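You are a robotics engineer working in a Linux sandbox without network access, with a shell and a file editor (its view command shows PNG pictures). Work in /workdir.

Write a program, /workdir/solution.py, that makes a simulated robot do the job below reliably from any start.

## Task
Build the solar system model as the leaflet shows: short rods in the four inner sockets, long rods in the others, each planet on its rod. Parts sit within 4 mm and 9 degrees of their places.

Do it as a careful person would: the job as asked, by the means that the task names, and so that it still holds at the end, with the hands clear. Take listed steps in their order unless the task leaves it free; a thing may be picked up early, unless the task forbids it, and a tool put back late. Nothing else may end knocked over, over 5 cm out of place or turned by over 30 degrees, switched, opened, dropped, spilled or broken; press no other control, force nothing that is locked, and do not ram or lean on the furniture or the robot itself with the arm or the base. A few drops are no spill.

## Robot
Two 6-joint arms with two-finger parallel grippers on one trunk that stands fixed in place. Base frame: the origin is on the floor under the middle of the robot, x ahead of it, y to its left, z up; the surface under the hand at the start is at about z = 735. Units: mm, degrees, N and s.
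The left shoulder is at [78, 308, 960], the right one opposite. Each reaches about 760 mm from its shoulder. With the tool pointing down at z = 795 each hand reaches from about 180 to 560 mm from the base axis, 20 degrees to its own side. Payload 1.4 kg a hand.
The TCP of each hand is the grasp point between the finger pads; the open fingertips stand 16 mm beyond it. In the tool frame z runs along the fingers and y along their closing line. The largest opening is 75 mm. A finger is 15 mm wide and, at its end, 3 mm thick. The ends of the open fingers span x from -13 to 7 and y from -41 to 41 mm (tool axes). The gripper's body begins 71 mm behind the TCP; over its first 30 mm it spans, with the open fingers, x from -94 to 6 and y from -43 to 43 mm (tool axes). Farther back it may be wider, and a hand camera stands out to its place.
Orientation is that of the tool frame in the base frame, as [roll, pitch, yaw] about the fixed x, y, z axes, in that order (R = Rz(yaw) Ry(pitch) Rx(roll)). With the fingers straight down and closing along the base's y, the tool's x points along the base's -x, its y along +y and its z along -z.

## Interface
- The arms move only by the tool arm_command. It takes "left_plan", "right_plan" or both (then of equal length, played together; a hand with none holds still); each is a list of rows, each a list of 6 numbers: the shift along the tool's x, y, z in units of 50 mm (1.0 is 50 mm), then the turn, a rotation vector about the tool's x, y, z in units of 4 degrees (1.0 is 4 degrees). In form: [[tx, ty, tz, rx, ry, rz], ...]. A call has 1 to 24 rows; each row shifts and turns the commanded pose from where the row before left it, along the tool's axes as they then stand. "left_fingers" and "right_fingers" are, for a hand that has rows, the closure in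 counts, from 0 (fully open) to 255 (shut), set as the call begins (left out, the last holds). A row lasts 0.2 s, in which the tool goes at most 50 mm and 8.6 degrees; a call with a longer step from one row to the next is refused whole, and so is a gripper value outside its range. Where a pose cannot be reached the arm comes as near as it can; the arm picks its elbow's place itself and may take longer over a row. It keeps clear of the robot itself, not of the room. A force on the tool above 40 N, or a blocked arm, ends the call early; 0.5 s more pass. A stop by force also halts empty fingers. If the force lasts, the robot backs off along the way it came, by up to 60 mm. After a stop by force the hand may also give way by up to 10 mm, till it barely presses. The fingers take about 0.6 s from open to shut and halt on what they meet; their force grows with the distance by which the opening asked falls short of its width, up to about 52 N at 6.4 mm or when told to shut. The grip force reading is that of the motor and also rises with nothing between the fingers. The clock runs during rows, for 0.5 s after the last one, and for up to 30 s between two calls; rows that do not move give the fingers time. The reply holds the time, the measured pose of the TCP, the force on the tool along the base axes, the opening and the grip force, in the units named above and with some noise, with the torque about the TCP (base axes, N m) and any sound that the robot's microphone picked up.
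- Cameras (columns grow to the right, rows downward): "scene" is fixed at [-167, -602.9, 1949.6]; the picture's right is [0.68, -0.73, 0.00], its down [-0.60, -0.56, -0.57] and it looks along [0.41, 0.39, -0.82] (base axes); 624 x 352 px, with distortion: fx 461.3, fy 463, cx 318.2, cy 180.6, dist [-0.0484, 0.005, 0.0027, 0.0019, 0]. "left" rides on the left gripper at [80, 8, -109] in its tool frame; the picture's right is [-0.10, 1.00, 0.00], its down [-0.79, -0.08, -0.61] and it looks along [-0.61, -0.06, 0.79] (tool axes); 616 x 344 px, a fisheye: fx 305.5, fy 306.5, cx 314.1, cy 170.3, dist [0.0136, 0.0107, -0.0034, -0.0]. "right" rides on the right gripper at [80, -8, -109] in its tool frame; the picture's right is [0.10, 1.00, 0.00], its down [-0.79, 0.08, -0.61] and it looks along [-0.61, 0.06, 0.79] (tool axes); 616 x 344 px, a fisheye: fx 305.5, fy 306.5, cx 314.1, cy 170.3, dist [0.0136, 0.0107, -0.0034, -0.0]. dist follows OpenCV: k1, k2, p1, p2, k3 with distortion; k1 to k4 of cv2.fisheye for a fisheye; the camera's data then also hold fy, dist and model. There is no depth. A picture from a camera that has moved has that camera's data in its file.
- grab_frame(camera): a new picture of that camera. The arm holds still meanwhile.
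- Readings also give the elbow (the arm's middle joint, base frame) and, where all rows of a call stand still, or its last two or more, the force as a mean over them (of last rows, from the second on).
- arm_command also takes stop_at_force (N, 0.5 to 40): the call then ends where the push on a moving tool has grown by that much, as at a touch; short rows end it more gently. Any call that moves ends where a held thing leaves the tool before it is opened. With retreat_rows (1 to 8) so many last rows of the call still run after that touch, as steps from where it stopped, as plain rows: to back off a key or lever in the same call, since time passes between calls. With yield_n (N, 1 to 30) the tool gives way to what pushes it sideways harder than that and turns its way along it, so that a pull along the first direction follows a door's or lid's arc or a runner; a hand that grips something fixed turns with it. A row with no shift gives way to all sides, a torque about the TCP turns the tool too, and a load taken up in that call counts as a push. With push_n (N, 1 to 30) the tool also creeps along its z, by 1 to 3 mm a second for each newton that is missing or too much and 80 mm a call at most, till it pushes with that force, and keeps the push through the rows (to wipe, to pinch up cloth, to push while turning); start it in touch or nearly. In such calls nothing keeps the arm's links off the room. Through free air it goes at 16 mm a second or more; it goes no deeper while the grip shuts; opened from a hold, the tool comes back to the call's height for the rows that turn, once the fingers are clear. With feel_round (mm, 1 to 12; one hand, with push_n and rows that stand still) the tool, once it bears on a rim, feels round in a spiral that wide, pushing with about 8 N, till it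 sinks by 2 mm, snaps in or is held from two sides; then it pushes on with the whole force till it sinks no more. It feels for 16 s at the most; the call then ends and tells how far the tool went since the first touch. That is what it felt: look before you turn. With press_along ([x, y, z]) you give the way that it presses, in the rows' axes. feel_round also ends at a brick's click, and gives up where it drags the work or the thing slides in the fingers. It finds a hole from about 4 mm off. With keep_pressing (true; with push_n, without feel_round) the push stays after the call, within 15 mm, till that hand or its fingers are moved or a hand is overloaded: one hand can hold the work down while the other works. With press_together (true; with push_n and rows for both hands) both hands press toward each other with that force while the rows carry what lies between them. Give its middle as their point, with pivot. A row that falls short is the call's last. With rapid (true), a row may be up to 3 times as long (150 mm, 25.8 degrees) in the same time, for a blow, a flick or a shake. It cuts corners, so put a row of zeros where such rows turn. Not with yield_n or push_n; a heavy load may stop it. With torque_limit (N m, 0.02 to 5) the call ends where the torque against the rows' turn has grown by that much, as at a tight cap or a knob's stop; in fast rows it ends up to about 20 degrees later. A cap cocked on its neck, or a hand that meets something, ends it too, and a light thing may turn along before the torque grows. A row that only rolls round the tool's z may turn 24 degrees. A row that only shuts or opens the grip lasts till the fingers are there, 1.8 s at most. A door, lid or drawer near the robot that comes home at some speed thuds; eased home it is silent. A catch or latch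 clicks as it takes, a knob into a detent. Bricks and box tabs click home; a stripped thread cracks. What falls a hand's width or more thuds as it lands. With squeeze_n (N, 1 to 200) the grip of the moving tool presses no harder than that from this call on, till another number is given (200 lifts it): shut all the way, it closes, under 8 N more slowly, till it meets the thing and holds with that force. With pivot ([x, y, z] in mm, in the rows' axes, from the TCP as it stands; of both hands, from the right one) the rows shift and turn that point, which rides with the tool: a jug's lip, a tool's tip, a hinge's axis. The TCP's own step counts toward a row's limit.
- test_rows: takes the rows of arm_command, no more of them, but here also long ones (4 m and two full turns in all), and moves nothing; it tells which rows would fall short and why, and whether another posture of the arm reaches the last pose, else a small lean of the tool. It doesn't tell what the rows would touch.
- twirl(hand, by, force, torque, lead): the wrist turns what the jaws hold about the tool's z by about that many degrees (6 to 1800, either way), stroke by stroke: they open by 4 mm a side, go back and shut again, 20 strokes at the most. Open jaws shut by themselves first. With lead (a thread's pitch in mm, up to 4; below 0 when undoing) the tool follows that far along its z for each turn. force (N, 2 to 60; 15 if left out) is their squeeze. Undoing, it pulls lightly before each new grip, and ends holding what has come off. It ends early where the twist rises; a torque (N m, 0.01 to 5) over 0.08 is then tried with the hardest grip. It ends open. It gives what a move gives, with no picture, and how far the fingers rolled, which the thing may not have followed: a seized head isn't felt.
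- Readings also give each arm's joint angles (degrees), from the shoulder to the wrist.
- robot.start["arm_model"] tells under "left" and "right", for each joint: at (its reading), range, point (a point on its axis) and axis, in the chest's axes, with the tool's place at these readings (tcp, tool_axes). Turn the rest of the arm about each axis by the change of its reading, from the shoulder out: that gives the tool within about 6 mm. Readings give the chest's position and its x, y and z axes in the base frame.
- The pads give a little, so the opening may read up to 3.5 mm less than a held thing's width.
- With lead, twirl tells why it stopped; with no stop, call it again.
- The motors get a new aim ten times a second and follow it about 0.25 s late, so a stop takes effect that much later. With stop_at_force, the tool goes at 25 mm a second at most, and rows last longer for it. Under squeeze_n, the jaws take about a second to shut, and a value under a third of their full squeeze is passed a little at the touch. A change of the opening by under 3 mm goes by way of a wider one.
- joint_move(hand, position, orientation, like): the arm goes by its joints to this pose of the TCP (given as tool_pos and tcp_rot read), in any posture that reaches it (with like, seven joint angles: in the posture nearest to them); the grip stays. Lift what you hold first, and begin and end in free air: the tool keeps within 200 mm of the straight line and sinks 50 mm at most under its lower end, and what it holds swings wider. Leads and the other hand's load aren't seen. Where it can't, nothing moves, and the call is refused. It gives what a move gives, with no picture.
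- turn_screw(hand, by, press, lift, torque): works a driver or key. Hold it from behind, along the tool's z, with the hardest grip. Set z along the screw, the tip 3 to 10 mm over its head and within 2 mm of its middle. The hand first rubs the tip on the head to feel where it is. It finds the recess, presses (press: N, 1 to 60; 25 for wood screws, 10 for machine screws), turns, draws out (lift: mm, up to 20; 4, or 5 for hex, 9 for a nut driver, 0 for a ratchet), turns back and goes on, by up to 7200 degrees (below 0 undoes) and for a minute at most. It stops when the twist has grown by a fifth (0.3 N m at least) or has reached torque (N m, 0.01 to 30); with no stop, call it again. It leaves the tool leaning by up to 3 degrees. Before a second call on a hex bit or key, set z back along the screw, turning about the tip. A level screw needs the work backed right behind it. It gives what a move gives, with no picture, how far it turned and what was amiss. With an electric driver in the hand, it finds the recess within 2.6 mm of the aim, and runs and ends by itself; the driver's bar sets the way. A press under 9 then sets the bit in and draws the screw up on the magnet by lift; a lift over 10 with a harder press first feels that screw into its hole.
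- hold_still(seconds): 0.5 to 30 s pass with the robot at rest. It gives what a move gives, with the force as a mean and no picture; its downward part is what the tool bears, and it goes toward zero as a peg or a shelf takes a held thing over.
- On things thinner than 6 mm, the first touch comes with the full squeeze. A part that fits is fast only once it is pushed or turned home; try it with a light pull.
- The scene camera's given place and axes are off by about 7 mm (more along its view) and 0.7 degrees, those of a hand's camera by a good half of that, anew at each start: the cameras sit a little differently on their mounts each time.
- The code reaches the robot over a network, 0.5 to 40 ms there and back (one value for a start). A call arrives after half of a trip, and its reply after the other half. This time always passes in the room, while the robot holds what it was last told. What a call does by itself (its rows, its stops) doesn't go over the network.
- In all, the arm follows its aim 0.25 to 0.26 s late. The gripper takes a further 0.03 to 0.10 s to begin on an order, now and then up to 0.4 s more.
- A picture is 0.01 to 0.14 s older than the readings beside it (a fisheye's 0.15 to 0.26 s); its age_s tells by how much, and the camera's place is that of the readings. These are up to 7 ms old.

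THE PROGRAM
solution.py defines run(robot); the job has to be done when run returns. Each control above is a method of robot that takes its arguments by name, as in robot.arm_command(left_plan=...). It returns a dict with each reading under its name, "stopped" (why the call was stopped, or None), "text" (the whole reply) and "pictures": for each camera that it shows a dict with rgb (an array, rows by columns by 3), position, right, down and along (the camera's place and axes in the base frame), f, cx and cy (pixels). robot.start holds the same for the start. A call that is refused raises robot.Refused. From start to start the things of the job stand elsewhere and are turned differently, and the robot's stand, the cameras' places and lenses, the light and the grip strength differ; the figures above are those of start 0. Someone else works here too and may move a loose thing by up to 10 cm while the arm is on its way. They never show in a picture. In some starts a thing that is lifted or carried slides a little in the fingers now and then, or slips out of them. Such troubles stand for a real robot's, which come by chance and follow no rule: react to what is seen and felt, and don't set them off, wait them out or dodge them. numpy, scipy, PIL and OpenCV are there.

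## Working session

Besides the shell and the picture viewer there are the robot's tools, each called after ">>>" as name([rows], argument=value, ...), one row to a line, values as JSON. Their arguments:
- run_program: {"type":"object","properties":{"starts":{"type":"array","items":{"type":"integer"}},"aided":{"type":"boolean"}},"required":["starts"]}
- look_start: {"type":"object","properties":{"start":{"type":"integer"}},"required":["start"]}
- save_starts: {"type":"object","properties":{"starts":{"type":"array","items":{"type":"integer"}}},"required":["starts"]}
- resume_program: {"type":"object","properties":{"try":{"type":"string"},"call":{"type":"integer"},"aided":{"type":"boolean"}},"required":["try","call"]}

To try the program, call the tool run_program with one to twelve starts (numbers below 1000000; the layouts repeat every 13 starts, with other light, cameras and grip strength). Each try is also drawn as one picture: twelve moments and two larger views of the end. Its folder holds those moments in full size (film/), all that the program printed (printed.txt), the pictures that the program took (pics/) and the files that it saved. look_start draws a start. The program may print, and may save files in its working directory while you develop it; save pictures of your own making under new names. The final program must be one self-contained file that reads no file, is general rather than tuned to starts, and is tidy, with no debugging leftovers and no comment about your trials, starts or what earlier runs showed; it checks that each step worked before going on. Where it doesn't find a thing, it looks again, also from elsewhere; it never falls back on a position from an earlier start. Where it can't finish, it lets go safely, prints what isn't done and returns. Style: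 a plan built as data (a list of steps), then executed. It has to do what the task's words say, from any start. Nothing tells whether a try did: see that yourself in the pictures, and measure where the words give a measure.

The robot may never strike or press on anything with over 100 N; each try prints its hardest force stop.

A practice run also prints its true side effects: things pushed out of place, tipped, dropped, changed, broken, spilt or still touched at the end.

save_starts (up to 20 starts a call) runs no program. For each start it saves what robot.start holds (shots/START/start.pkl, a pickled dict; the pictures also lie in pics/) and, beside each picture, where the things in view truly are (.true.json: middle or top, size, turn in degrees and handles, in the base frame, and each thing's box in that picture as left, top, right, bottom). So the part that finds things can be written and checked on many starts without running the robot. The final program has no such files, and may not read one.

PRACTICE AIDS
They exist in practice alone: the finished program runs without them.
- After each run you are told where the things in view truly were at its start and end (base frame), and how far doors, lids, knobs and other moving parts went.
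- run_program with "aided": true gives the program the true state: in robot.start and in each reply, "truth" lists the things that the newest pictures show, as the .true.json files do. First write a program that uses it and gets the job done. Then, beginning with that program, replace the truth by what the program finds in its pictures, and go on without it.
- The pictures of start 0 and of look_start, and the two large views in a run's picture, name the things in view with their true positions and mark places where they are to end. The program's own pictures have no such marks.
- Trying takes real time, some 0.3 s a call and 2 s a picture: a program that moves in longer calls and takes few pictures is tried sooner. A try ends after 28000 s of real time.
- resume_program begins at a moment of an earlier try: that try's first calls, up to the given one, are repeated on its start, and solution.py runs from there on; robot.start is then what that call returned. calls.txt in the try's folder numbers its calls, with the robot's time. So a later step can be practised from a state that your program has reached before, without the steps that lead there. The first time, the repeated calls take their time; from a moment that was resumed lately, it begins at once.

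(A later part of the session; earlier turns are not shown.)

```bash
cd /workdir; cat src/g_world.py src/e_hand_shape.py src/f_things.py; cat dev/spy.py; cat dev/w1.py dev/off.py
```

```text
# ---------------------------------------------------------------- what is known of the table

class World:
    """The fixtures (in the estimate) and the loose parts, and how pictures update them."""

    def __init__(self, estimate):
        self.estimate = estimate
        self.parts, self.hands = [], {}

    def axes(self, name):
        """The pose of something that can bear a part: a hand, a fixture or the table."""
        if name in self.hands:
            return self.hands[name].pose
        return np.eye(4) if name == "table" else self.estimate.fixture(name)

    def fixtures(self):
        return [(f, self.estimate.fixture(f.name)) for f in FIXTURES if self.estimate.knows(f.name)]

    def solids(self, without=()):
        """Everything that stands up from the table, as capsules."""
        solids = [(carry(T, a), carry(T, b), radius) for f, T in self.fixtures() for a, b, radius in f.solids()]
        for part in self.parts:
            if part not in without:
                solids += part.solids(self)
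        return solids

    def place(self, view):
        view.pose = self.estimate.true_tool(view.hand, view.read)[0] @ self.estimate.mount[view.hand]
        return view

    def search(self, views, fixture, cell=5.0):
        """The likeliest place of a fixture on the table by its colours, and how well they match (1 at best)."""
        xs, ys = np.arange(0, 1050, cell), np.arange(-750, 750, cell)
        grid = np.stack(np.meshgrid(xs, ys, indexing="ij"), -1)
        layers = []
        for colour, z, points, weight in fixture.patches():
            total, count = np.zeros((2, len(xs), len(ys)), np.float32)
            for view in views:
                pixels = self.place(view).project(np.dstack([grid, np.full(grid.shape[:2], TABLE + z)]))
                seen = view.inside(pixels, 1) & (view.sample(pixels, view.blocked) < 0.5)
                total += seen * (2 * view.sample(pixels, colour(view)) - 1)
                count += seen
            layers.append((np.pad(total / np.maximum(count, 1), 60) * (weight / len(points)), points))
        best = (-1.0, None)
        for yaw in fixture.yaws:
            score = np.zeros(grid.shape[:2], np.float32)
            for layer, points in layers:
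                for i, j in np.round((points @ turn(UP, yaw).T)[:, :2] / cell).astype(int) + 60:
                    score += layer[i:i + len(xs), j:j + len(ys)]
            i, j = np.unravel_index(np.argmax(score), score.shape)
            if score[i, j] > best[0]:
                best = (float(score[i, j]), frame(turn(UP, yaw), [xs[i], ys[j], TABLE]))
        return best

    def locate(self, fixture, views):
        """Finds a fixture anew in these pictures. Returns whether it was found."""
        if fixture is not BASE:
            self.estimate.put(fixture.name, self.search(views, fixture)[1], 10, 3.5)
            return any([self.track(view, fixture).good for view in views])
        found = False
        hits = [(*self.search([view], BASE), view) for view in views]
        for _, pose, view in sorted(hits, key=lambda hit: (hit[2].hand == "left", -hit[0])):
            if not found:
                self.estimate.put(BASE.name, pose)
            found |= self.track(view, BASE, anew=not found).good
        return found

    def fit(self, view, fixture, guess, spread, reaches, **shape):
        """Fits the outline of a fixture and the rods that stand in it, as far as nothing hides it, to a picture."""
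        to_own = inv(self.estimate.fixture(fixture.name))
        solids = [(carry(to_own, a), carry(to_own, b), radius) for a, b, radius in self.solids()]
        rods = [part for part in self.parts if isinstance(part, Rod) and part.bearer == fixture.name and part.seat]

        def outline_of(eye):
            edges = [fixture.outline(eye, **shape)]
            for rod in rods:
                edges += [Outline(edge.points, edge.tangents, 0.0, 12) for edge in post_outline(
                    eye, rod.middle - UP * (rod.drop - 22), rod.middle + UP * rod.drop, rod.radius, 12, 8)[1:]]
            outline = joined(edges)
            return outline[~hidden(eye, outline.points, solids)]

        return fit_pose(view, guess, spread, outline_of, reaches, fixture.likeness(view), view.blocked)

    def turn_base(self, view, pose):
        """Turns the base about its middle till its sockets lie on the brass spots of the picture."""
        turns = [frame(turn(UP, yaw), np.zeros(3)) for yaw in np.arange(0, 360, 1.5)]
        spots = np.vstack([circle(at(xy, 28), UP, 4, 6).points for xy in SOCKETS.values()])
        pixels = view.pixels(np.array([carry(pose @ T, spots) for T in turns]))
        brass = view.sample(pixels, ramp(view.warmth, 0.0, 0.5)) * view.inside(pixels) * (
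            view.sample(pixels, view.blocked) < 0.5)
        return pose @ turns[np.argmax(brass.sum(1))]

    def track(self, view, fixture, anew=False):
        """Corrects the estimate by a fixture's edges in a picture, if they fit well. Returns the fit."""
        self.estimate.moved(view.hand, view.read)
        guess, H = self.estimate.expected(view.hand, view.read, fixture.name)
        spread = 2 * H @ self.estimate.P @ H.T + np.diag([1.0] * 3 + [0.3 * DEGREE] * 3) ** 2
        points = fixture.outline(inv(guess)[:3, 3]).points[::10]
        points = carry(guess, points)[view.inside(view.pixels(carry(guess, points)))]
        if not len(points):
            return Fit(guess)
        moves = np.concatenate([np.tile(np.eye(3), (len(points), 1, 1)),
                                np.cross(np.eye(3), (points - guess[:3, 3])[:, None]).transpose(0, 2, 1)], 2)
        doubt = np.sqrt(np.einsum("nij,jk,nik->n", moves, spread, moves)) / np.linalg.norm(points, axis=1)
        widest = np.clip(1.5 * view.focal[0] * np.median(doubt), 6, 24)
        reaches = [reach for reach in (24, 16, 12, 8, 6, 4, 3, 2) if reach <= widest]
        if anew and fixture is BASE:
            guess = self.turn_base(view, self.fit(view, BASE, guess, spread, reaches, sockets=False).pose)
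            reaches = (6, 4, 3, 2)
        fit = self.fit(view, fixture, guess, spread, reaches)
        if fit.good:
            if anew:
                self.estimate.put(fixture.name, self.place(view).pose @ fit.pose)
            self.estimate.update(view.hand, view.read, fixture.name, fit)
        self.place(view)
        return fit


# ---------------------------------------------------------------- the shape of a hand

OPEN = 75.0
FINGER_BACK = np.array([[-6.15, -0.43, 11.5], [-42.2, 1.7, -28.5]])
FINGER_FRONT = np.array([[6.9, 2.8, 14.3], [7.15, 7.5, -12.9], [7.25, 25.0, -55.2]])
FINGER_SECTIONS = ((16, -3, 3), (4, -13, 4.5), (-13, -28, 7.5), (-34, -47, 16.5), (-55, -66, 25), (-71, -80, 25))
HAND_HULL = [((-10, 0, -10), (-35, 0, -70), 48), ((-44, 0, -90), (-44, 0, -270), 56), ((0, 0, -120), (90, 0, -120), 24)]


def finger_outline(width):
    def edge(a, b, outward, count, part):
        return segment(a + 0.06 * (b - a), b + 0.06 * (a - b), outward, count, part)

    edges = []
    for part, side in enumerate((1, -1)):
        back, front = ((corners + [0, width / 2, 0]) * [1, side, 1] for corners in (FINGER_BACK, FINGER_FRONT))
        edges += [edge(*back, [0, -side, 0], 24, part), edge(*front[:2], [0, side, 0], 12, part),
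                  edge(*front[1:], [0, side, 0], 20, part),
                  segment(front[0] - [0, 2.0 * side, 0], front[0] - [0, 0.75 * side, 0], UP, 3, part)]
    return joined(edges)


def hand_mask(picture, mount, width, margin=3):
    """An image that is 1 where the hand's own fingers and body hide the room."""
    blocks = []
    for side in (1, -1):
        rings = [np.array([[x, side * (width / 2 + y), z] for x, y in ((back, 0), (7.3, 0), (7.3, thick))])
                 for z, back, thick in FINGER_SECTIONS]
        blocks += [np.vstack(pair) for pair in zip(rings, rings[1:])]
    for y in (-45, -15, 15):
        blocks.append(np.array([[x, y + dy, z] for x, z in ((9, -62), (9, -110), (-20, -62)) for dy in (0, 30)]))
    mask = np.zeros(picture.rgb.shape[:2], np.uint8)
    for corners in blocks:
        points = (corners[:, None] + corners[None]).reshape(-1, 3) / 2
        cv2.fillConvexPoly(mask, cv2.convexHull(np.int32(np.round(picture.pixels(carry(inv(mount), points))))), 1)
    grown = cv2.getStructuringElement(cv2.MORPH_ELLIPSE, (2 * margin + 1, 2 * margin + 1))
    return cv2.dilate(mask, grown).astype(np.float32)


def hand_balls(width):
    """Balls (x, y, z, radius, in the tool's axes) that together cover a hand with this opening."""
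    balls = []
    depths, backs, thicks = np.array(FINGER_SECTIONS, float)[::-1].T
    for z in (14, 9, 3, -4, -12, -21, -31, -43, -58):
        back, radius = np.interp(z, depths, backs), np.interp(z, depths, thicks) / 2 + 0.5
        count = int((7 - back) / max(1.6 * radius, 5.0)) + 1
        for x in np.linspace(back + 0.8 * radius, 7 - 0.8 * radius, max(count, 2)):
            balls += [(x, side * (width / 2 + radius - 0.5), z, radius) for side in (1, -1)]
    balls += [(x, side * (width / 2 + 12), -58, 13) for x in (-68, -83) for side in (1, -1)]
    balls += [(x, y, -86, 18) for x in np.linspace(-79, -9, 4) for y in np.linspace(-30, 30, 3)]
    balls += [(-44, 0, z, 40) for z in (-130, -170, -210, -250)] + [(-95, 0, -200, 42)]
    balls += [(x, 0, -120, 14) for x in (5, 25, 45, 65)] + [(88, y, -119, 18) for y in (-8, 8)]
    return np.array(balls, float)


# ---------------------------------------------------------------- the things of the job

WOOD = np.array([170.0, 150.0, 120.0])
SOCKETS = {"Mercury": (-11.84, 54.88), "Venus": (-43.03, -50.43), "Earth": (-73.77, 19.18), "Mars": (28.68, -81.60),
           "Jupiter": (66.16, 71.67), "Saturn": (101.64, -38.40), "Uranus": (-75.00, 91.65),
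           "Neptune": (-38.46, -121.57)}
SHELF_FRONT, SHELF_LOW, SHELF_TOP = 163.0, 785.0, 864.0


def at(xy, z):
    return np.array([xy[0], xy[1], z], float)


def ramp(value, zero, one):
    return np.clip((value - zero) / (one - zero), 0, 1)


def corner_distance(a, b):
    """The distance from a corner's region, given the distances from its two sides."""
    return np.where((a > 0) & (b > 0), np.hypot(a, b), np.maximum(a, b))


class View(Picture):
    """A picture of a hand's camera, balanced so that the table has its usual colour."""

    def __init__(self, data, hand):
        super().__init__(data)
        self.hand, self.width = hand.name, hand.width
        self.read = self.given @ inv(hand.given_mount)
        self.raw = self.rgb
        self.prepare(hand.balance, hand.estimate.mount[hand.name])

    def prepare(self, balance, mount):
        self.rgb = (self.raw * balance).astype(np.float32)
        smooth = cv2.GaussianBlur(self.rgb, (0, 0), 0.7)
        self.warmth, self.green = np.moveaxis(chroma(smooth), -1, 0).copy()
        self.light = np.log((smooth.mean(2) + 6) / np.float32(WOOD.mean() + 6))
        self.blocked = hand_mask(self, mount, self.width)
        self._grain = None

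    def grain(self):
        """The direction across the edges at each pixel, as a vector of the doubled angle; 0 where there are none."""
        if self._grain is None:
            logs = np.log(self.rgb + 12)
            logs = cv2.GaussianBlur(3 * logs - 2 * logs.mean(2, keepdims=True), (0, 0), 0.9)
            gx, gy = (cv2.Sobel(logs, -1, *order) / 8 for order in ((1, 0), (0, 1)))
            xx, yy, xy = (cv2.GaussianBlur(m.mean(2), (0, 0), 1.2) for m in (gx * gx, gy * gy, gx * gy))
            self._grain = np.dstack([xx - yy, 2 * xy]) / (xx + yy + np.float32(0.012) ** 2)[..., None]
        return self._grain

    def cool(self):
        return -self.warmth / 0.4

    def navy(self):
        return ramp(self.warmth, -0.15, -0.4) * ramp(self.light, -0.3, -0.6)

    def slate(self):
        return ramp(self.warmth, 0.1, -0.1) * ramp(self.warmth, -0.65, -0.45) * ramp(self.green, -0.08, -0.02)

    def orange(self):
        return ramp(self.warmth, 0.8, 1.3)

    def white(self):
        return ramp(self.warmth, 0.3, 0.18) * ramp(self.light, -0.3, -0.05)


class Base:
    """The disc with the sun and the eight sockets."""

    name, yaws = "base", [0]
    RADIUS, TOP, SOCKET_TOP, SOCKET_RADIUS = 140.0, 17.3, 33.6, 7.25
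    SUN, SUN_RADIUS = np.array([0.0, 0.0, 30.0]), 32.0
    likeness = staticmethod(View.cool)
    footprint = circle(np.zeros(3), UP, RADIUS, 16).points

    def patches(self):
        """Points where a colour is expected (weight over 0) or not expected, for the first search."""
        def ring(*radii):
            return np.vstack([circle(np.zeros(3), UP, radius, 24).points for radius in radii])
        return [(View.navy, self.TOP, ring(65, 95, 120), 0.45), (View.navy, self.TOP, ring(165), -0.3),
                (View.orange, 35, ring(8, 18), 0.25)]

    def outline(self, eye, sockets=True):
        sun = ball_outline(eye, self.SUN, self.SUN_RADIUS, 60, 9).flipped()
        edges = [circle(UP * self.TOP, UP, self.RADIUS, 200, 8), sun[sun.points[:, 2] > self.TOP]]
        for i, xy in enumerate(SOCKETS.values() if sockets else ()):
            post = post_outline(eye, at(xy, self.TOP), at(xy, self.SOCKET_TOP), self.SOCKET_RADIUS, 24, 5, i)
            edges += [edge.flipped() for edge in post]
        return joined(edges)

    def solids(self):
        return [(self.SUN, self.SUN, self.SUN_RADIUS - 0.5)] + [
            (at(xy, self.TOP), at(xy, self.SOCKET_TOP - 5), self.SOCKET_RADIUS - 0.5) for xy in SOCKETS.values()]

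    def gaps(self, p):
        """How far points lie beside it and above it."""
        return np.hypot(p[..., 0], p[..., 1]) - self.RADIUS, p[..., 2] - self.TOP


class Board:
    """A flat board with eight wooden posts on it."""

    TOP, yaws = 8.0, range(-90, 90, 4)
    likeness = staticmethod(View.cool)

    def __init__(self, name, half, places, posts):
        self.name, self.half, self.posts = name, np.array(half), posts
        self.places = list(itertools.product(*places))
        self.footprint = np.array([at(self.half * signs, 0) for signs in itertools.product((1, -1), repeat=2)])

    def patches(self):
        def border(by):
            x, y = self.half + by
            return np.array([(a * x, b * y, 0) for a in np.linspace(-1, 1, 11) for b in np.linspace(-1, 1, 5)
                             if abs(a) == 1 or abs(b) == 1])
        return [(View.slate, self.TOP, np.vstack([border(-8), border(-45)]), 0.55),
                (View.slate, self.TOP, border(12), -0.45)]

    def outline(self, eye):
        edges = []
        for k, way in enumerate(np.array([[1.0, 0, 0], [-1, 0, 0], [0, 1, 0], [0, -1, 0]])):
            out, length = self.half[k // 2], self.half[1 - k // 2]
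            middle, along = way * out + UP * (0 if eye @ way > out else self.TOP), np.cross(UP, way) * (length - 2)
            edges.append(segment(middle - along, middle + along, way, int(length / 5), 8 + k))
        low, high, radius = self.posts[0]
        for i, xy in enumerate(self.places):
            post = post_outline(eye, at(xy, low), at(xy, high), radius, 20, int((high - low) / 4), i)
            edges += [edge.flipped() for edge in post[:3 if len(self.posts) == 1 else 2]]
        return joined(edges)

    def solids(self):
        return [(at(xy, low), at(xy, high - 0.6 * radius), radius - 0.5)
                for xy in self.places for low, high, radius in self.posts]

    def gaps(self, p):
        return (np.abs(p[..., :2]) - self.half).max(-1), p[..., 2] - self.TOP


class Leaflet:
    """The leaning board with the leaflet; its origin is the middle of its lower edge."""

    name, yaws = "leaflet", range(-48, 49, 4)
    TOP = math.nan
    HALF, FOOT, RISE = 211.5, np.array([0.0, 0.0, 3.0]), np.array([149.5, 0.0, 262.0])
    footprint = np.array([[0, HALF, 0], [0, -HALF, 0]])

    @staticmethod
    def likeness(view):
        return (view.light - 1.5 * view.warmth) / 0.3

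    def patches(self):
        def row(share, ys):
            return np.array([self.FOOT + share * self.RISE + [0, y, 0] for y in ys])
        lower = np.linspace(-200, 200, 21)
        patches = [(View.white, 12, row(0.035, lower), 0.25), (View.white, 0, row(-0.08, lower), -0.25)]
        for share in (0.1, 0.25, 0.45, 0.7):
            z = self.FOOT[2] + share * self.RISE[2]
            patches += [(View.white, z, row(share, [-203, -140, -70, 0, 70, 140, 203]), 0.0625),
                        (View.white, z, row(share, [-235, -223, 223, 235]), -0.0625)]
        return patches

    def outline(self, eye):
        a, b = self.FOOT + [0, self.HALF, 0], self.FOOT - [0, self.HALF, 0]
        return joined([segment(a, b, -self.RISE, 50, 0), segment(a + self.RISE, b + self.RISE, self.RISE, 40, 1),
                       segment(a, a + self.RISE, [0, 1, 0], 40, 2), segment(b, b + self.RISE, [0, -1, 0], 40, 3)])

    def solids(self):
        return []

    def gaps(self, p):
        before = (p - self.FOOT) @ unit(np.cross(self.RISE, [0, 1, 0]))
        return corner_distance(np.abs(p[..., 1]) - self.HALF, before), p[..., 2] - self.FOOT[2] - self.RISE[2]


BASE, LEAFLET = Base(), Leaflet()
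RACK = Board("rack", (119.6, 54.4), ((-90, -30, 30, 90), (-30, 30)), [(8, 24, 7.4)])
TRAY = Board("tray", (149.2, 79.4), ((-114, -38, 38, 114), (-43, 43)), [(8, 16, 7.14), (16, 24, 3.9)])
FIXTURES = (BASE, RACK, TRAY, LEAFLET)

TN={'small grey':'Mercury','cream':'Venus','blue and green':'Earth','red':'Mars','striped orange':'Jupiter','ringed yellow':'Saturn','teal':'Uranus','dark blue':'Neptune'}
class Spy:
    """dev: counts calls, logs pictures' meta data"""
    def __init__(s,robot):
        s.robot=robot; s.start=robot.start; s.Refused=robot.Refused; s.n=0; s.t=0; s.truth=[]; s.pics=[]; s.job=None; s.depth=0; s.cpu=time.process_time(); s.moves=[]; s.tracks=[]; s.sights=[]
        s.cmd={h:frame(from_euler(s.start[h+'_tcp_rot']),s.start[h+'_tool_pos']) for h in HANDS}
    def __getattr__(s,name):
        def call(**k):
            r=getattr(s.robot,name)(**k); s.n+=1; s.t=r.get('time',s.t)
            if name=='grab_frame': s.truth=r.get('truth') or []; s.data={a:b for a,b in r['pictures'][k['camera']].items() if a!='rgb'}
            if r.get('stopped'): log('   !!',s.n,r['stopped'][:130])
            for l in r.get('text','').splitlines():
                if not l.startswith(('left','right','chest','time','stopped','truth','stops so')) and name=='arm_command' and l.strip(): log('   ..',s.n,l[:200])
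            for h in HANDS:
                if h+'_plan' in k:
                    path=[]
                    for row in k[h+'_plan']: s.cmd[h]=s.cmd[h]@frame(rot(np.array(row[3:])*4*DEGREE),np.array(row[:3])*50); path.append(s.cmd[h])
                    read=frame(from_euler(r[h+'_tcp_rot']),r[h+'_tool_pos']); c=s.job.hands[h].chain
                    s.moves.append((s.n,h,np.float32([c.solve(T) for T in path]),c.solve(read),sys._getframe(2).f_code.co_name,bool(r.get('stopped'))))
                    if r.get('stopped'): s.cmd[h]=read
            return r
        return call
SPY=None
def say(*a): log(f'{SPY.n:4d} {SPY.t:6.0f}'+' '*SPY.depth,*a)
def after(cls,name,post=None,pre=None):
    f=getattr(cls,name) if not isinstance(cls,dict) else cls[name]
    def g(*a,**k):
        if pre: pre(*a,**k)
        SPY.depth+=1
        try: r=f(*a,**k)
        except Trouble as e:
            if not hasattr(e,'said'): e.said=1; say('TROUBLE in',name,str(e)[:100])
            raise
        finally: SPY.depth-=1
        if post: post(r,*a,**k)
        return r
    if isinstance(cls,dict): cls[name]=g
    else: setattr(cls,name,g)
def true_of(part,W):
    n=[t for t in SPY.truth if TN.get(t['name'].replace(' planet',''),t['name'])==part.name]
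    if not n or not part.bearer: return ''
    t=min(n,key=lambda t:norm(t['centre']-part.where(W)[0])); return f"true {t['centre']} tilt {t['tilt']}"
def note_view(v,tag):
    W=SPY.job.world; h=W.hands[v.hand]; v.n=SPY.n
    SPY.pics.append(dict(n=SPY.n,tag=tag,hand=v.hand,data=SPY.data,width=v.width,pose=v.pose,mount=W.estimate.mount[v.hand],balance=h.balance,truth=SPY.truth,tools={k:x.pose for k,x in W.hands.items()},widths={k:x.width for k,x in W.hands.items()},
        fixtures={f.name:T for f,T in W.fixtures()},parts=[(p.name,p.bearer,*p.where(W),bool(p.seat)) for p in W.parts if p.bearer]))
def tip_miss(job,h):
    p=h.load
    if not p: return ''
    m,a=p.where(job.world); t=m-a*p.drop; B=job.world.axes('base')
    P=[carry(B,at(SOCKETS[n],18+(0 if isinstance(p,Rod) else (60 if n in('Mercury','Venus','Earth','Mars') else 95)-p.depth))) for n in SOCKETS]+[carry(job.world.axes('rack'),s.point) for s in HOLDERS]
    d=min((t-x for x in P),key=lambda d:norm(d[:2]))
    side=unit(h.pose[:3,1]*[1,1,0]); return np.array([d@np.cross(side,UP),d@side,d[2]]).round(1) if norm(d[:2])<12 else ''
def spy_on(robot):
    global SPY
    SPY=Spy(robot); G=globals()
    def pressed(r,h,*a): say(f'press ended {r:.1f} miss',tip_miss(SPY.job,h),'steps',np.round(SPY.low,1).tolist(),'F',h.force)
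    def start_press(h,*a): SPY.low=[]; say('press from',tip_miss(SPY.job,h),f'strokes {SPY.strokes} pitch {angle(h.pose[:3,2],-UP):.0f}'); SPY.strokes=0
    SPY.strokes=0
    after(Job,'__init__',lambda r,j,*a:setattr(SPY,'job',j))
    after(Job,'look',lambda v,j,h,*a,**k:note_view(v,sys._getframe(2).f_code.co_name))
    after(Job,'travel',lambda r,j,h,p,*a,**k:norm(gap(h.pose,p)[:3])>5 and say('travel',h.name,p[:3,3].round(0),'err',gap(h.pose,p)[:3]))
    after(Job,'watch',lambda r,j,h,*a,**k:say('watch',h.load.middle.round(1),h.load.axis,'w',h.width,SPY.fitted,true_of(h.load,j.world)))
    after(Hand,'lower',lambda r,h,mm:SPY.low.append((mm,r)))
    after(Hand,'stroke',lambda r,*a:setattr(SPY,'strokes',SPY.strokes+1))
    after(Hand,'press',pressed,start_press)
    after(Hand,'line',lambda r,h,p,*a,**k:norm(gap(h.pose,p)[:3])>3 and say('line err',gap(h.pose,p)[:3],'F',h.force))
    after(Job,'pick',None,lambda j,g:g.hand and say('PICK',g.part.name,g.hand.name,f'cost {g.cost:.1f} open {g.opening} pitch {angle(g.R[:,2],-UP):.0f}',g.part.where(j.world)[0].round(0),g.part.bearer))
    after(Job,'attempt',None,lambda j,s:j.holds(s) or say('=====',s))
    after(Job,'seat',lambda r,*a:say('SEAT',r))
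    after(Job,'inspect',lambda r,j,h:say(f'INSPECT {r:.0f}',h.load.axis,f'tilt {angle(h.load.where(j.world)[1],UP):.0f}',true_of(h.load,j.world)))
    after(Job,'set_down',None,lambda j,h,t:say('SETDOWN',h.load.name))
    after(Job,'release',None,lambda j,h:SPY.depth and h.load.name in j.planets and say('release at',h.load.where(j.world)[0].round(0),f'tilt {angle(h.load.where(j.world)[1],UP):.0f}'))
    for n in ('find_planet','locate','recover','review','let_go','sweep','find_rod'):
        if hasattr(Job,n): after(Job,n,None,lambda j,*a,n=n:say(n.upper(),getattr(a[0],'name','') if a else ''))
    after(Job,'survey',lambda r,j:say('SURVEYED',{n:p.where(j.world)[0].round(0).tolist() if p.bearer else None for n,p in j.planets.items()}))
    after(G,'fit_part',lambda f,W,v,p,T,*a,**k:setattr(SPY,'fitted',f'fit {f.hits}/{f.seen} m{f.match:.2f} '+str((W.axes(p.bearer)[:3,:3].T@(carry(f.pose,-UP*p.drop)-carry(T,-UP*p.drop))).round(1)) if p.bearer else ''))
    after(G,'check_part',lambda r,W,v,p,mm:(mm!=4 or (r[1] or 1)<.5) and say('check',p.name,mm,r[1] and round(r[1],2),'moved',(r[0][:3,3]-p.where(W)[0]).round(1),f'tilt {angle(r[0][:3,2],UP):.0f}',true_of(p,W) if mm!=1.5 else ''))
    after(World,'track',lambda f,W,v,x,*a,**k:SPY.tracks.append((SPY.n,x.name,f.seen,f.hits)))
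    after(G,'find_hole',lambda r,p,S,*a:SPY.sights.append((p.name,p.axis,[(v.n,T) for v,T in S],a,r)))
    return SPY
def spy_end():
    j=SPY.job; say('END cpu',round(time.process_time()-SPY.cpu),'undone',[str(s) for s in PLAN if not j.holds(s)]); pickle.dump(dict(pics=SPY.pics,moves=SPY.moves,tracks=SPY.tracks,sights=SPY.sights),open('log.pkl','wb'))
_run=run
def run(robot):
    robot=spy_on(robot)
    try: (dev_run if 'dev_run' in globals() else _run)(robot)
    except Exception: log(traceback.format_exc())
    spy_end()
from off import *
def held_tile(run,n,half=70,s=3):
    e,v,W=at_call(run,n); p=W.held(); T=p.pose(W); c=v.project(T[:3,3]+T[:3,2]*(10 if isinstance(p,Rod) else 0))
    return [crop(v,[],c,half,s,1.5,f'{n}'),crop(v,[drawn(v,p,T)],c,half,s,1.5,f'{n}')]
if __name__=='__main__': grid(sum([held_tile(f'{sys.argv[1]}_start'+a.split(':')[0],int(a.split(':')[1])) for a in sys.argv[2:]],[]),4)
from lib import *
class Fake: pass
def entries(run): return load(f'/workdir/runs/{run}/log.pkl')['pics']
import functools
@functools.lru_cache(None)
def picfiles(run):
    fs=sorted((f for f in glob.glob(f"/workdir/runs/{run}/pics/*.png") if not os.path.basename(f).startswith('000')),key=lambda x:int(os.path.basename(x).split('_')[0]))
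    ns=[int(l.split()[0]) for l in open(f"/workdir/runs/{run}/calls.txt") if 'grab' in l]
    return dict(zip(ns,fs))
def picture(run,e): return cv2.imread(picfiles(run)[e['n']])[...,::-1].copy()
def view_of(run,e):
    h=Fake(); h.name=e['hand']; h.width=e['width']; h.given_mount=e['mount']; h.balance=e['balance']; h.estimate=Fake(); h.estimate.mount={e['hand']:e['mount']}
    v=View(dict(e['data'],rgb=picture(run,e)),h); v.pose=e['pose']; v.n=e['n']; return v
class FakeWorld(World):
    def __init__(s,e):
        s.e=e; s.hands={}; s.parts=[]
        for k,T in e['tools'].items(): s.hands[k]=Fake(); s.hands[k].pose=T
        s.planets=kit()[1]
        for n,b,m,a,f in e['parts']:
            p=s.planets[n] if n in s.planets else Rod(n,60. if 'short' in n else 95.); p.put(s,b,m,a); p.seat=f; s.parts.append(p)
    def axes(s,name): return s.hands[name].pose if name in s.hands else np.eye(4) if name=='table' else s.e['fixtures'][name]
    def fixtures(s): return [(f,s.e['fixtures'][f.name]) for f in FIXTURES if f.name in s.e['fixtures']]
    def held(s): return next((p for p in s.parts if p.bearer in HANDS),None)
def crop(v,pts,c,half=60,s=3,gain=1.3,text=''):
    im=show(v,pts,s,gain); x,y=(np.array(c)*s).astype(int); h=half*s
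    im=np.pad(im,((h,h),(h,h),(0,0))); x=np.clip(x,0,im.shape[1]-2*h); y=np.clip(y,0,im.shape[0]-2*h); im=im[y:y+2*h,x:x+2*h].copy()
    cv2.putText(im,text,(4,14),0,.45,(0,255,255)); return im
def drawn(v,part,pose): return v.project(carry(pose,part.outline(carry(inv(pose),v.pose[:3,3])).points))
def at_call(run,n): 
    e=[e for e in entries(run) if e['n']==n][0]; return e,view_of(run,e),FakeWorld(e)
```

```bash
cd /workdir; ls runs | tail -30 | tr '\n' ' '; grep -n "watch" runs/022_start59/out.txt | head -40 | cut -c1-190
```

```text
016_start31 016_start32 016_start34 016_start35 016_start36 016_start37 016_start38 017_start40 017_start42 017_start46 017_start51 018_start40 018_start42 018_start46 018_start51 019_start46 020_start46 021_start46 022_start52 022_start53 022_start54 022_start55 022_start56 022_start57 022_start58 022_start59 022_start61 022_start62 022_start63 022_start64 9:  23     62   watch [-1.3 -0.  17.1] [-0.11  0.   -0.99] w 6.8 fit 27/28 m0.55 [-0.8 -0.2  0.2] true [313.0, 300.0, 802.0] tilt 1
10:  25     66   watch [-1.3 -0.  17.1] [-0.11  0.   -0.99] w 6.8 fit 17/27 m0.65 [-0.  -0.3 -0.7] true [397.0, 105.0, 826.0] tilt 2
17:  47     99   watch [ 0.1 -0.  19. ] [-0.14  0.   -0.99] w 6.8 fit 19/31 m0.49 [ 0.7 -0.1  1. ] true [319.0, 360.0, 802.0] tilt 0
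18:  49    103   watch [-0.5 -0.1 18.9] [-0.1   0.   -0.99] w 6.8 fit 27/31 m0.70 [-2.1 -0.1  0.7] true [371.0, -2.0, 827.0] tilt 1
26:  70    135   watch [ 1.3 -0.  18.3] [-0.24  0.   -0.97] w 6.8 fit 32/34 m0.60 [-0.9 -0.1  1.1] true [372.0, 294.0, 802.0] tilt 0
27:  72    138   watch [ 1.3 -0.  18.3] [-0.24  0.   -0.97] w 6.8 fit 24/34 m0.70 [-0.3  0.1 -0.4] true [337.0, 68.0, 824.0] tilt 1
30:  80    151   watch [ 1.3 -0.  18.3] [-0.24  0.   -0.97] w 6.8 fit 24/33 m0.70 [-0.7  0.2  0.1] true [338.0, 66.0, 826.0] tilt 1
37: 102    184   watch [ 0.8 -0.1 15.5] [-0.23  0.   -0.97] w 6.8 fit 29/32 m0.48 [-0.9 -0.3  1.3] true [379.0, 354.0, 802.0] tilt 0
39: 104    189   watch [ 0.8 -0.1 15.5] [-0.23  0.   -0.97] w 6.8 fit 26/31 m0.63 [-0.3 -0.  -0.1] true [441.0, -29.0, 819.0] tilt 2
50: 133    239   watch [ 0.  -0.  11.1] [-0.38  0.01 -0.92] w 22.3 fit 41/41 m0.83 [-1.6 -0.   0.5] true [280.0, -353.0, 772.0] tilt 0
52: 136    248   watch [ 0.  -0.  11.1] [-0.38  0.01 -0.92] w 22.3 fit 39/40 m0.77 [ 0.5 -0.1 -0.5] true [395.0, 106.0, 847.0] tilt 2
66: 158    282   watch [-1.9  0.   9.4] [-0.26  0.   -0.97] w 29.2 fit 42/44 m0.76 [-0.6  0.   0.9] true [558.0, -233.0, 769.0] tilt 1
67: 160    286   watch [-1.9  0.   9.4] [-0.26  0.   -0.97] w 29.2 fit 41/42 m0.74 [ 0.7 -0.1 -1.4] true [367.0, 1.0, 844.0] tilt 2
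79: 182    319   watch [-2.2 -0.   5.1] [ 0.38  0.01 -0.92] w 30.6 fit 40/43 m0.82 [-0.9 -0.1 -1.7] true [223.0, -296.0, 777.0] tilt 154
80: 185    327   watch [-2.2 -0.   5.1] [ 0.38  0.01 -0.92] w 30.6 fit 43/43 m0.78 [ 1.1 -0.1 -1.5] true [336.0, 68.0, 846.0] tilt 155
84: 195    342   watch [-2.2 -0.   5.1] [ 0.38  0.01 -0.92] w 30.6 fit 42/43 m0.78 [ 0.9 -0.1 -1.2] true [339.0, 69.0, 842.0] tilt 155
88: 207    361   watch [-2.2 -0.   5.1] [ 0.38  0.01 -0.92] w 30.6 fit 40/43 m0.78 [ 0.9 -0.1 -1.3] true [339.0, 68.0, 842.0] tilt 155
95: 234    418   watch [-2.2 -0.   5.1] [-0.65 -0.17  0.74] w 30.6 fit 40/44 m0.82 [-0.4  0.1  0.2] true [315.0, 209.0, 772.0] tilt 85
104: 250    452   watch [-0.4 -0.   5. ] [-0.97 -0.01 -0.26] w 30.1 fit 34/34 m0.77 [-0.5 -0.1  0.9] true [311.0, 221.0, 775.0] tilt 88
107: 263    490   watch [-0.4 -0.   5. ] [-0.97 -0.01 -0.26] w 30.1 fit 34/34 m0.85 [-0.6 -0.1  0.9] true [452.0, 222.0, 778.0] tilt 26
115: 278    515   watch [-2.5 -0.1  6. ] [-0.79  0.   -0.61] w 30.1 fit 32/32 m0.82 [-1.  -0.2 -0.2] true [463.0, 226.0, 775.0] tilt 63
118: 291    552   watch [-2.5 -0.1  6. ] [-1.    0.01  0.06] w 30.1 fit 37/43 m0.83 [ 0.  -0.2 -0.1] true [369.0, 222.0, 775.0] tilt 42
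127: 306    582   watch [-1.6 -0.   4.8] [-0.92  0.   -0.38] w 30.0 fit 32/32 m0.79 [-1.6 -0.1 -0.2] true [376.0, 224.0, 778.0] tilt 48
130: 319    619   watch [-1.6 -0.   4.8] [-0.96 -0.01 -0.29] w 30.0 fit 34/34 m0.81 [ 0.  -0.1 -0.1] true [370.0, 223.0, 777.0] tilt 24
138: 334    653   watch [-1.1 -0.   5.7] [-0.79  0.01 -0.61] w 30.1 fit 32/32 m0.82 [-0.7 -0.1  0.7] true [367.0, 222.0, 776.0] tilt 0
141: 347    689   watch [-1.1 -0.   5.7] [-0.52 -0.01 -0.86] w 30.1 fit 43/43 m0.88 [-0.4 -0.   0.5] true [372.0, 224.0, 777.0] tilt 1
150: 362    717   watch [-1.2 -0.   3.6] [ 0. -0. -1.] w 30.1 fit 38/41 m0.82 [ 0.2 -0.  -0.5] true [371.0, 225.0, 775.0] tilt 1
151: 364    721   watch [-1.1 -0.   4.7] [ 0. -0. -1.] w 30.1 fit 38/42 m0.71 [-0.1 -0.2  1.4] true [336.0, 66.0, 847.0] tilt 1
164: 389    761   watch [-1.5 -0.  14.6] [-0.26  0.01 -0.97] w 25.1 fit 41/43 m0.87 [-1.6 -0.1  1.5] true [259.0, -175.0, 774.0] tilt 1
165: 391    767   watch [-1.5 -0.  14.6] [-0.26  0.01 -0.97] w 25.1 fit 43/43 m0.88 [-0.3 -0.1  0.6] true [439.0, -33.0, 850.0] tilt 2
173: 410    795   watch [ 4.9  0.  39.7] [-0.15 -0.   -0.99] w 6.8 fit 68/74 m0.61 [2.7 0.2 3. ] true [430.0, 287.0, 818.0] tilt 1
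174: 412    798   watch [ 2.9  0.1 36.8] [-0.11 -0.   -0.99] w 6.8 fit 59/66 m0.74 [-4.3 -0.  -1.2] true [477.0, 125.0, 851.0] tilt 1
178: 425    818   watch [ 3.3  0.  36.4] [-0.13  0.   -0.99] w 6.8 fit 60/67 m0.72 [ 0.5 -0.2  0.8] true [472.0, 124.0, 841.0] tilt 1
186: 445    847   watch [ 9.6  0.  34.4] [-0.38  0.   -0.92] w 6.8 fit 69/72 m0.69 [-1.1 -0.6  0.9] true [491.0, 282.0, 819.0] tilt 0
187: 447    851   watch [ 9.1 -0.1 34.1] [-0.37  0.   -0.93] w 6.8 fit 65/70 m0.83 [-1.6 -0.4  0.9] true [516.0, 18.0, 846.0] tilt 0
194: 468    882   watch [ 3.3  0.  33.9] [-0.14 -0.   -0.99] w 6.5 fit 54/64 m0.63 [ 0.4  0.1 -1.6] true [437.0, 347.0, 819.0] tilt 1
195: 470    885   watch [ 3.4 -0.1 35.9] [-0.13  0.   -0.99] w 6.8 fit 42/67 m0.75 [-0.6 -0.6  1.9] true [335.0, 136.0, 843.0] tilt 0
202: 491    917   watch [ 1.8 -0.  32.7] [-0.14  0.   -0.99] w 6.6 fit 56/62 m0.54 [ 0.3 -0.  -1.5] true [497.0, 341.0, 817.0] tilt 0
203: 493    923   watch [ 1.7 -0.1 31.1] [-0.14  0.   -0.99] w 6.6 fit 40/61 m0.72 [ 0.3 -0.4 -1.9] true [374.0, -74.0, 840.0] tilt 1
206: 508    946   watch [ 1.7 -0.2 29.9] [-0.16  0.   -0.99] w 6.8 fit 40/60 m0.70 [ 0.8 -0.2 -1.6] true [378.0, -73.0, 841.0] tilt 1
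```

```bash
cd /workdir; sed -n 194,225p runs/022_start59/out.txt | cut -c1-200; cd dev; python w1.py 022 59:491 59:493 59:508 59:410 59:412 59:23
```

```text
 468    882   watch [ 3.3  0.  33.9] [-0.14 -0.   -0.99] w 6.5 fit 54/64 m0.63 [ 0.4  0.1 -1.6] true [437.0, 347.0, 819.0] tilt 1
 470    885   watch [ 3.4 -0.1 35.9] [-0.13  0.   -0.99] w 6.8 fit 42/67 m0.75 [-0.6 -0.6  1.9] true [335.0, 136.0, 843.0] tilt 0
 476    895   press from [-0.4 -0.2 17.8] strokes 3 pitch 8
 481    903   press ended -0.1 miss [ 0.5  0.4 -0.1] steps [[4.5, 4.4], [4.4, 4.6], [5.0, 4.9], [5.0, 3.7], [3.2, 0.3]] F [ 0.9 -0.1  4.7]
 484    906   check long rod 1.5 0.64 moved [ 0.3 -0.3 -0.3] tilt 0 
 484    906  SEAT True
 484    906 ===== a long rod in the socket of Neptune
 484    906  PICK long rod left cost 0.0 open 24.0 pitch 8 [495. 337. 790.] rack
 491    917   watch [ 1.8 -0.  32.7] [-0.14  0.   -0.99] w 6.6 fit 56/62 m0.54 [ 0.3 -0.  -1.5] true [497.0, 341.0, 817.0] tilt 0
 493    923   watch [ 1.7 -0.1 31.1] [-0.14  0.   -0.99] w 6.6 fit 40/61 m0.72 [ 0.3 -0.4 -1.9] true [374.0, -74.0, 840.0] tilt 1
 505    942   press from [ 1.  -0.6 19.7] strokes 6 pitch 8
 506    943   press ended 19.7 miss [ 0.7 -0.3 19.7] steps [[4.5, 0.0]] F [ 3.9 -3.8  6.4]
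 508    946   watch [ 1.7 -0.2 29.9] [-0.16  0.   -0.99] w 6.8 fit 40/60 m0.70 [ 0.8 -0.2 -1.6] true [378.0, -73.0, 841.0] tilt 1
 520    965   press from [ 0.6  0.2 20.9] strokes 6 pitch 9
 521    966   press ended 20.8 miss [ 0.1  0.5 20.8] steps [[4.5, 0.1]] F [ 4.1 -4.1  5.3]
 523    969   watch [ 1.7 -0.2 29.9] [-0.16  0.   -0.99] w 6.8 fit 36/60 m0.60 [-0.2 -0.1  0.1] true [378.0, -72.0, 839.0] tilt 2
 525    972   press from [-1.2 -0.  19.7] strokes 1 pitch 9
 530    980   press ended 4.7 miss [-2.7  0.2  4.7] steps [[4.5, 5.2], [5.0, 5.8], [5.0, 3.5], [5.0, 0.3], [2.0, 0.1]] F [ 2.6 -3.4  5.9]
 531    982   line err [-0.84  1.65 -4.28] F [-0.4  0.8 -2.4]
 532    982   watch [ 1.9 -0.2 28.8] [-0.17  0.   -0.99] w 6.8 fit 38/59 m0.56 [ 0.9  0.  -1. ] true [375.0, -69.0, 833.0] tilt 1
 538    992   press from [ 1.2  0.5 21.9] strokes 3 pitch 10
 539    994   press ended 21.9 miss [ 0.8  0.9 21.9] steps [[4.5, -0.0]] F [ 4.5 -4.6  7.2]
 540    996   line err [-1.24  1.39 -7.18] F [ 0.  -0.3 -2. ]
 541    996   watch [ 1.9 -0.2 27. ] [-0.19  0.   -0.98] w 6.8 fit 37/58 m0.57 [ 1.1 -0.  -2. ] true [378.0, -72.0, 829.0] tilt 2
 553   1016   press from [-1.2 -1.5 23.5] strokes 6 pitch 11
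 554   1017   press ended 23.5 miss [-1.8 -1.  23.5] steps [[4.5, -0.1]] F [ 3.6 -3.4  9.5]
 555   1020   line err [ 0.2   0.38 -5.47] F [-2.5  3.  -0.4]
 556   1020   watch [ 2.4 -0.2 25.2] [-0.23  0.   -0.97] w 6.8 fit 36/58 m0.49 [ 2.7 -0.1 -2.1] true [376.0, -72.0, 829.0] tilt 4
 564   1032   press from [ 2.1 -0.5 25.1] strokes 4 pitch 14
 569   1040   press ended 8.8 miss [ 5.5 -0.1  8.8] steps [[4.5, 15.2], [5.0, 0.4], [5.0, 0.2], [5.0, 0.5], [3.5, 0.0]] F [ 2.5 -3.1 10. ]
 570   1043   line err [  0.23  -0.52 -11.48] F [ 0.  -0.3 -1.4]
 571   1043   watch [ 1.8 -0.2 25.1] [-0.21  0.   -0.98] w 6.8 fit 38/57 m0.60 [-2.  -0.1  0.5] true [382.0, -79.0, 821.0] tilt 6
```

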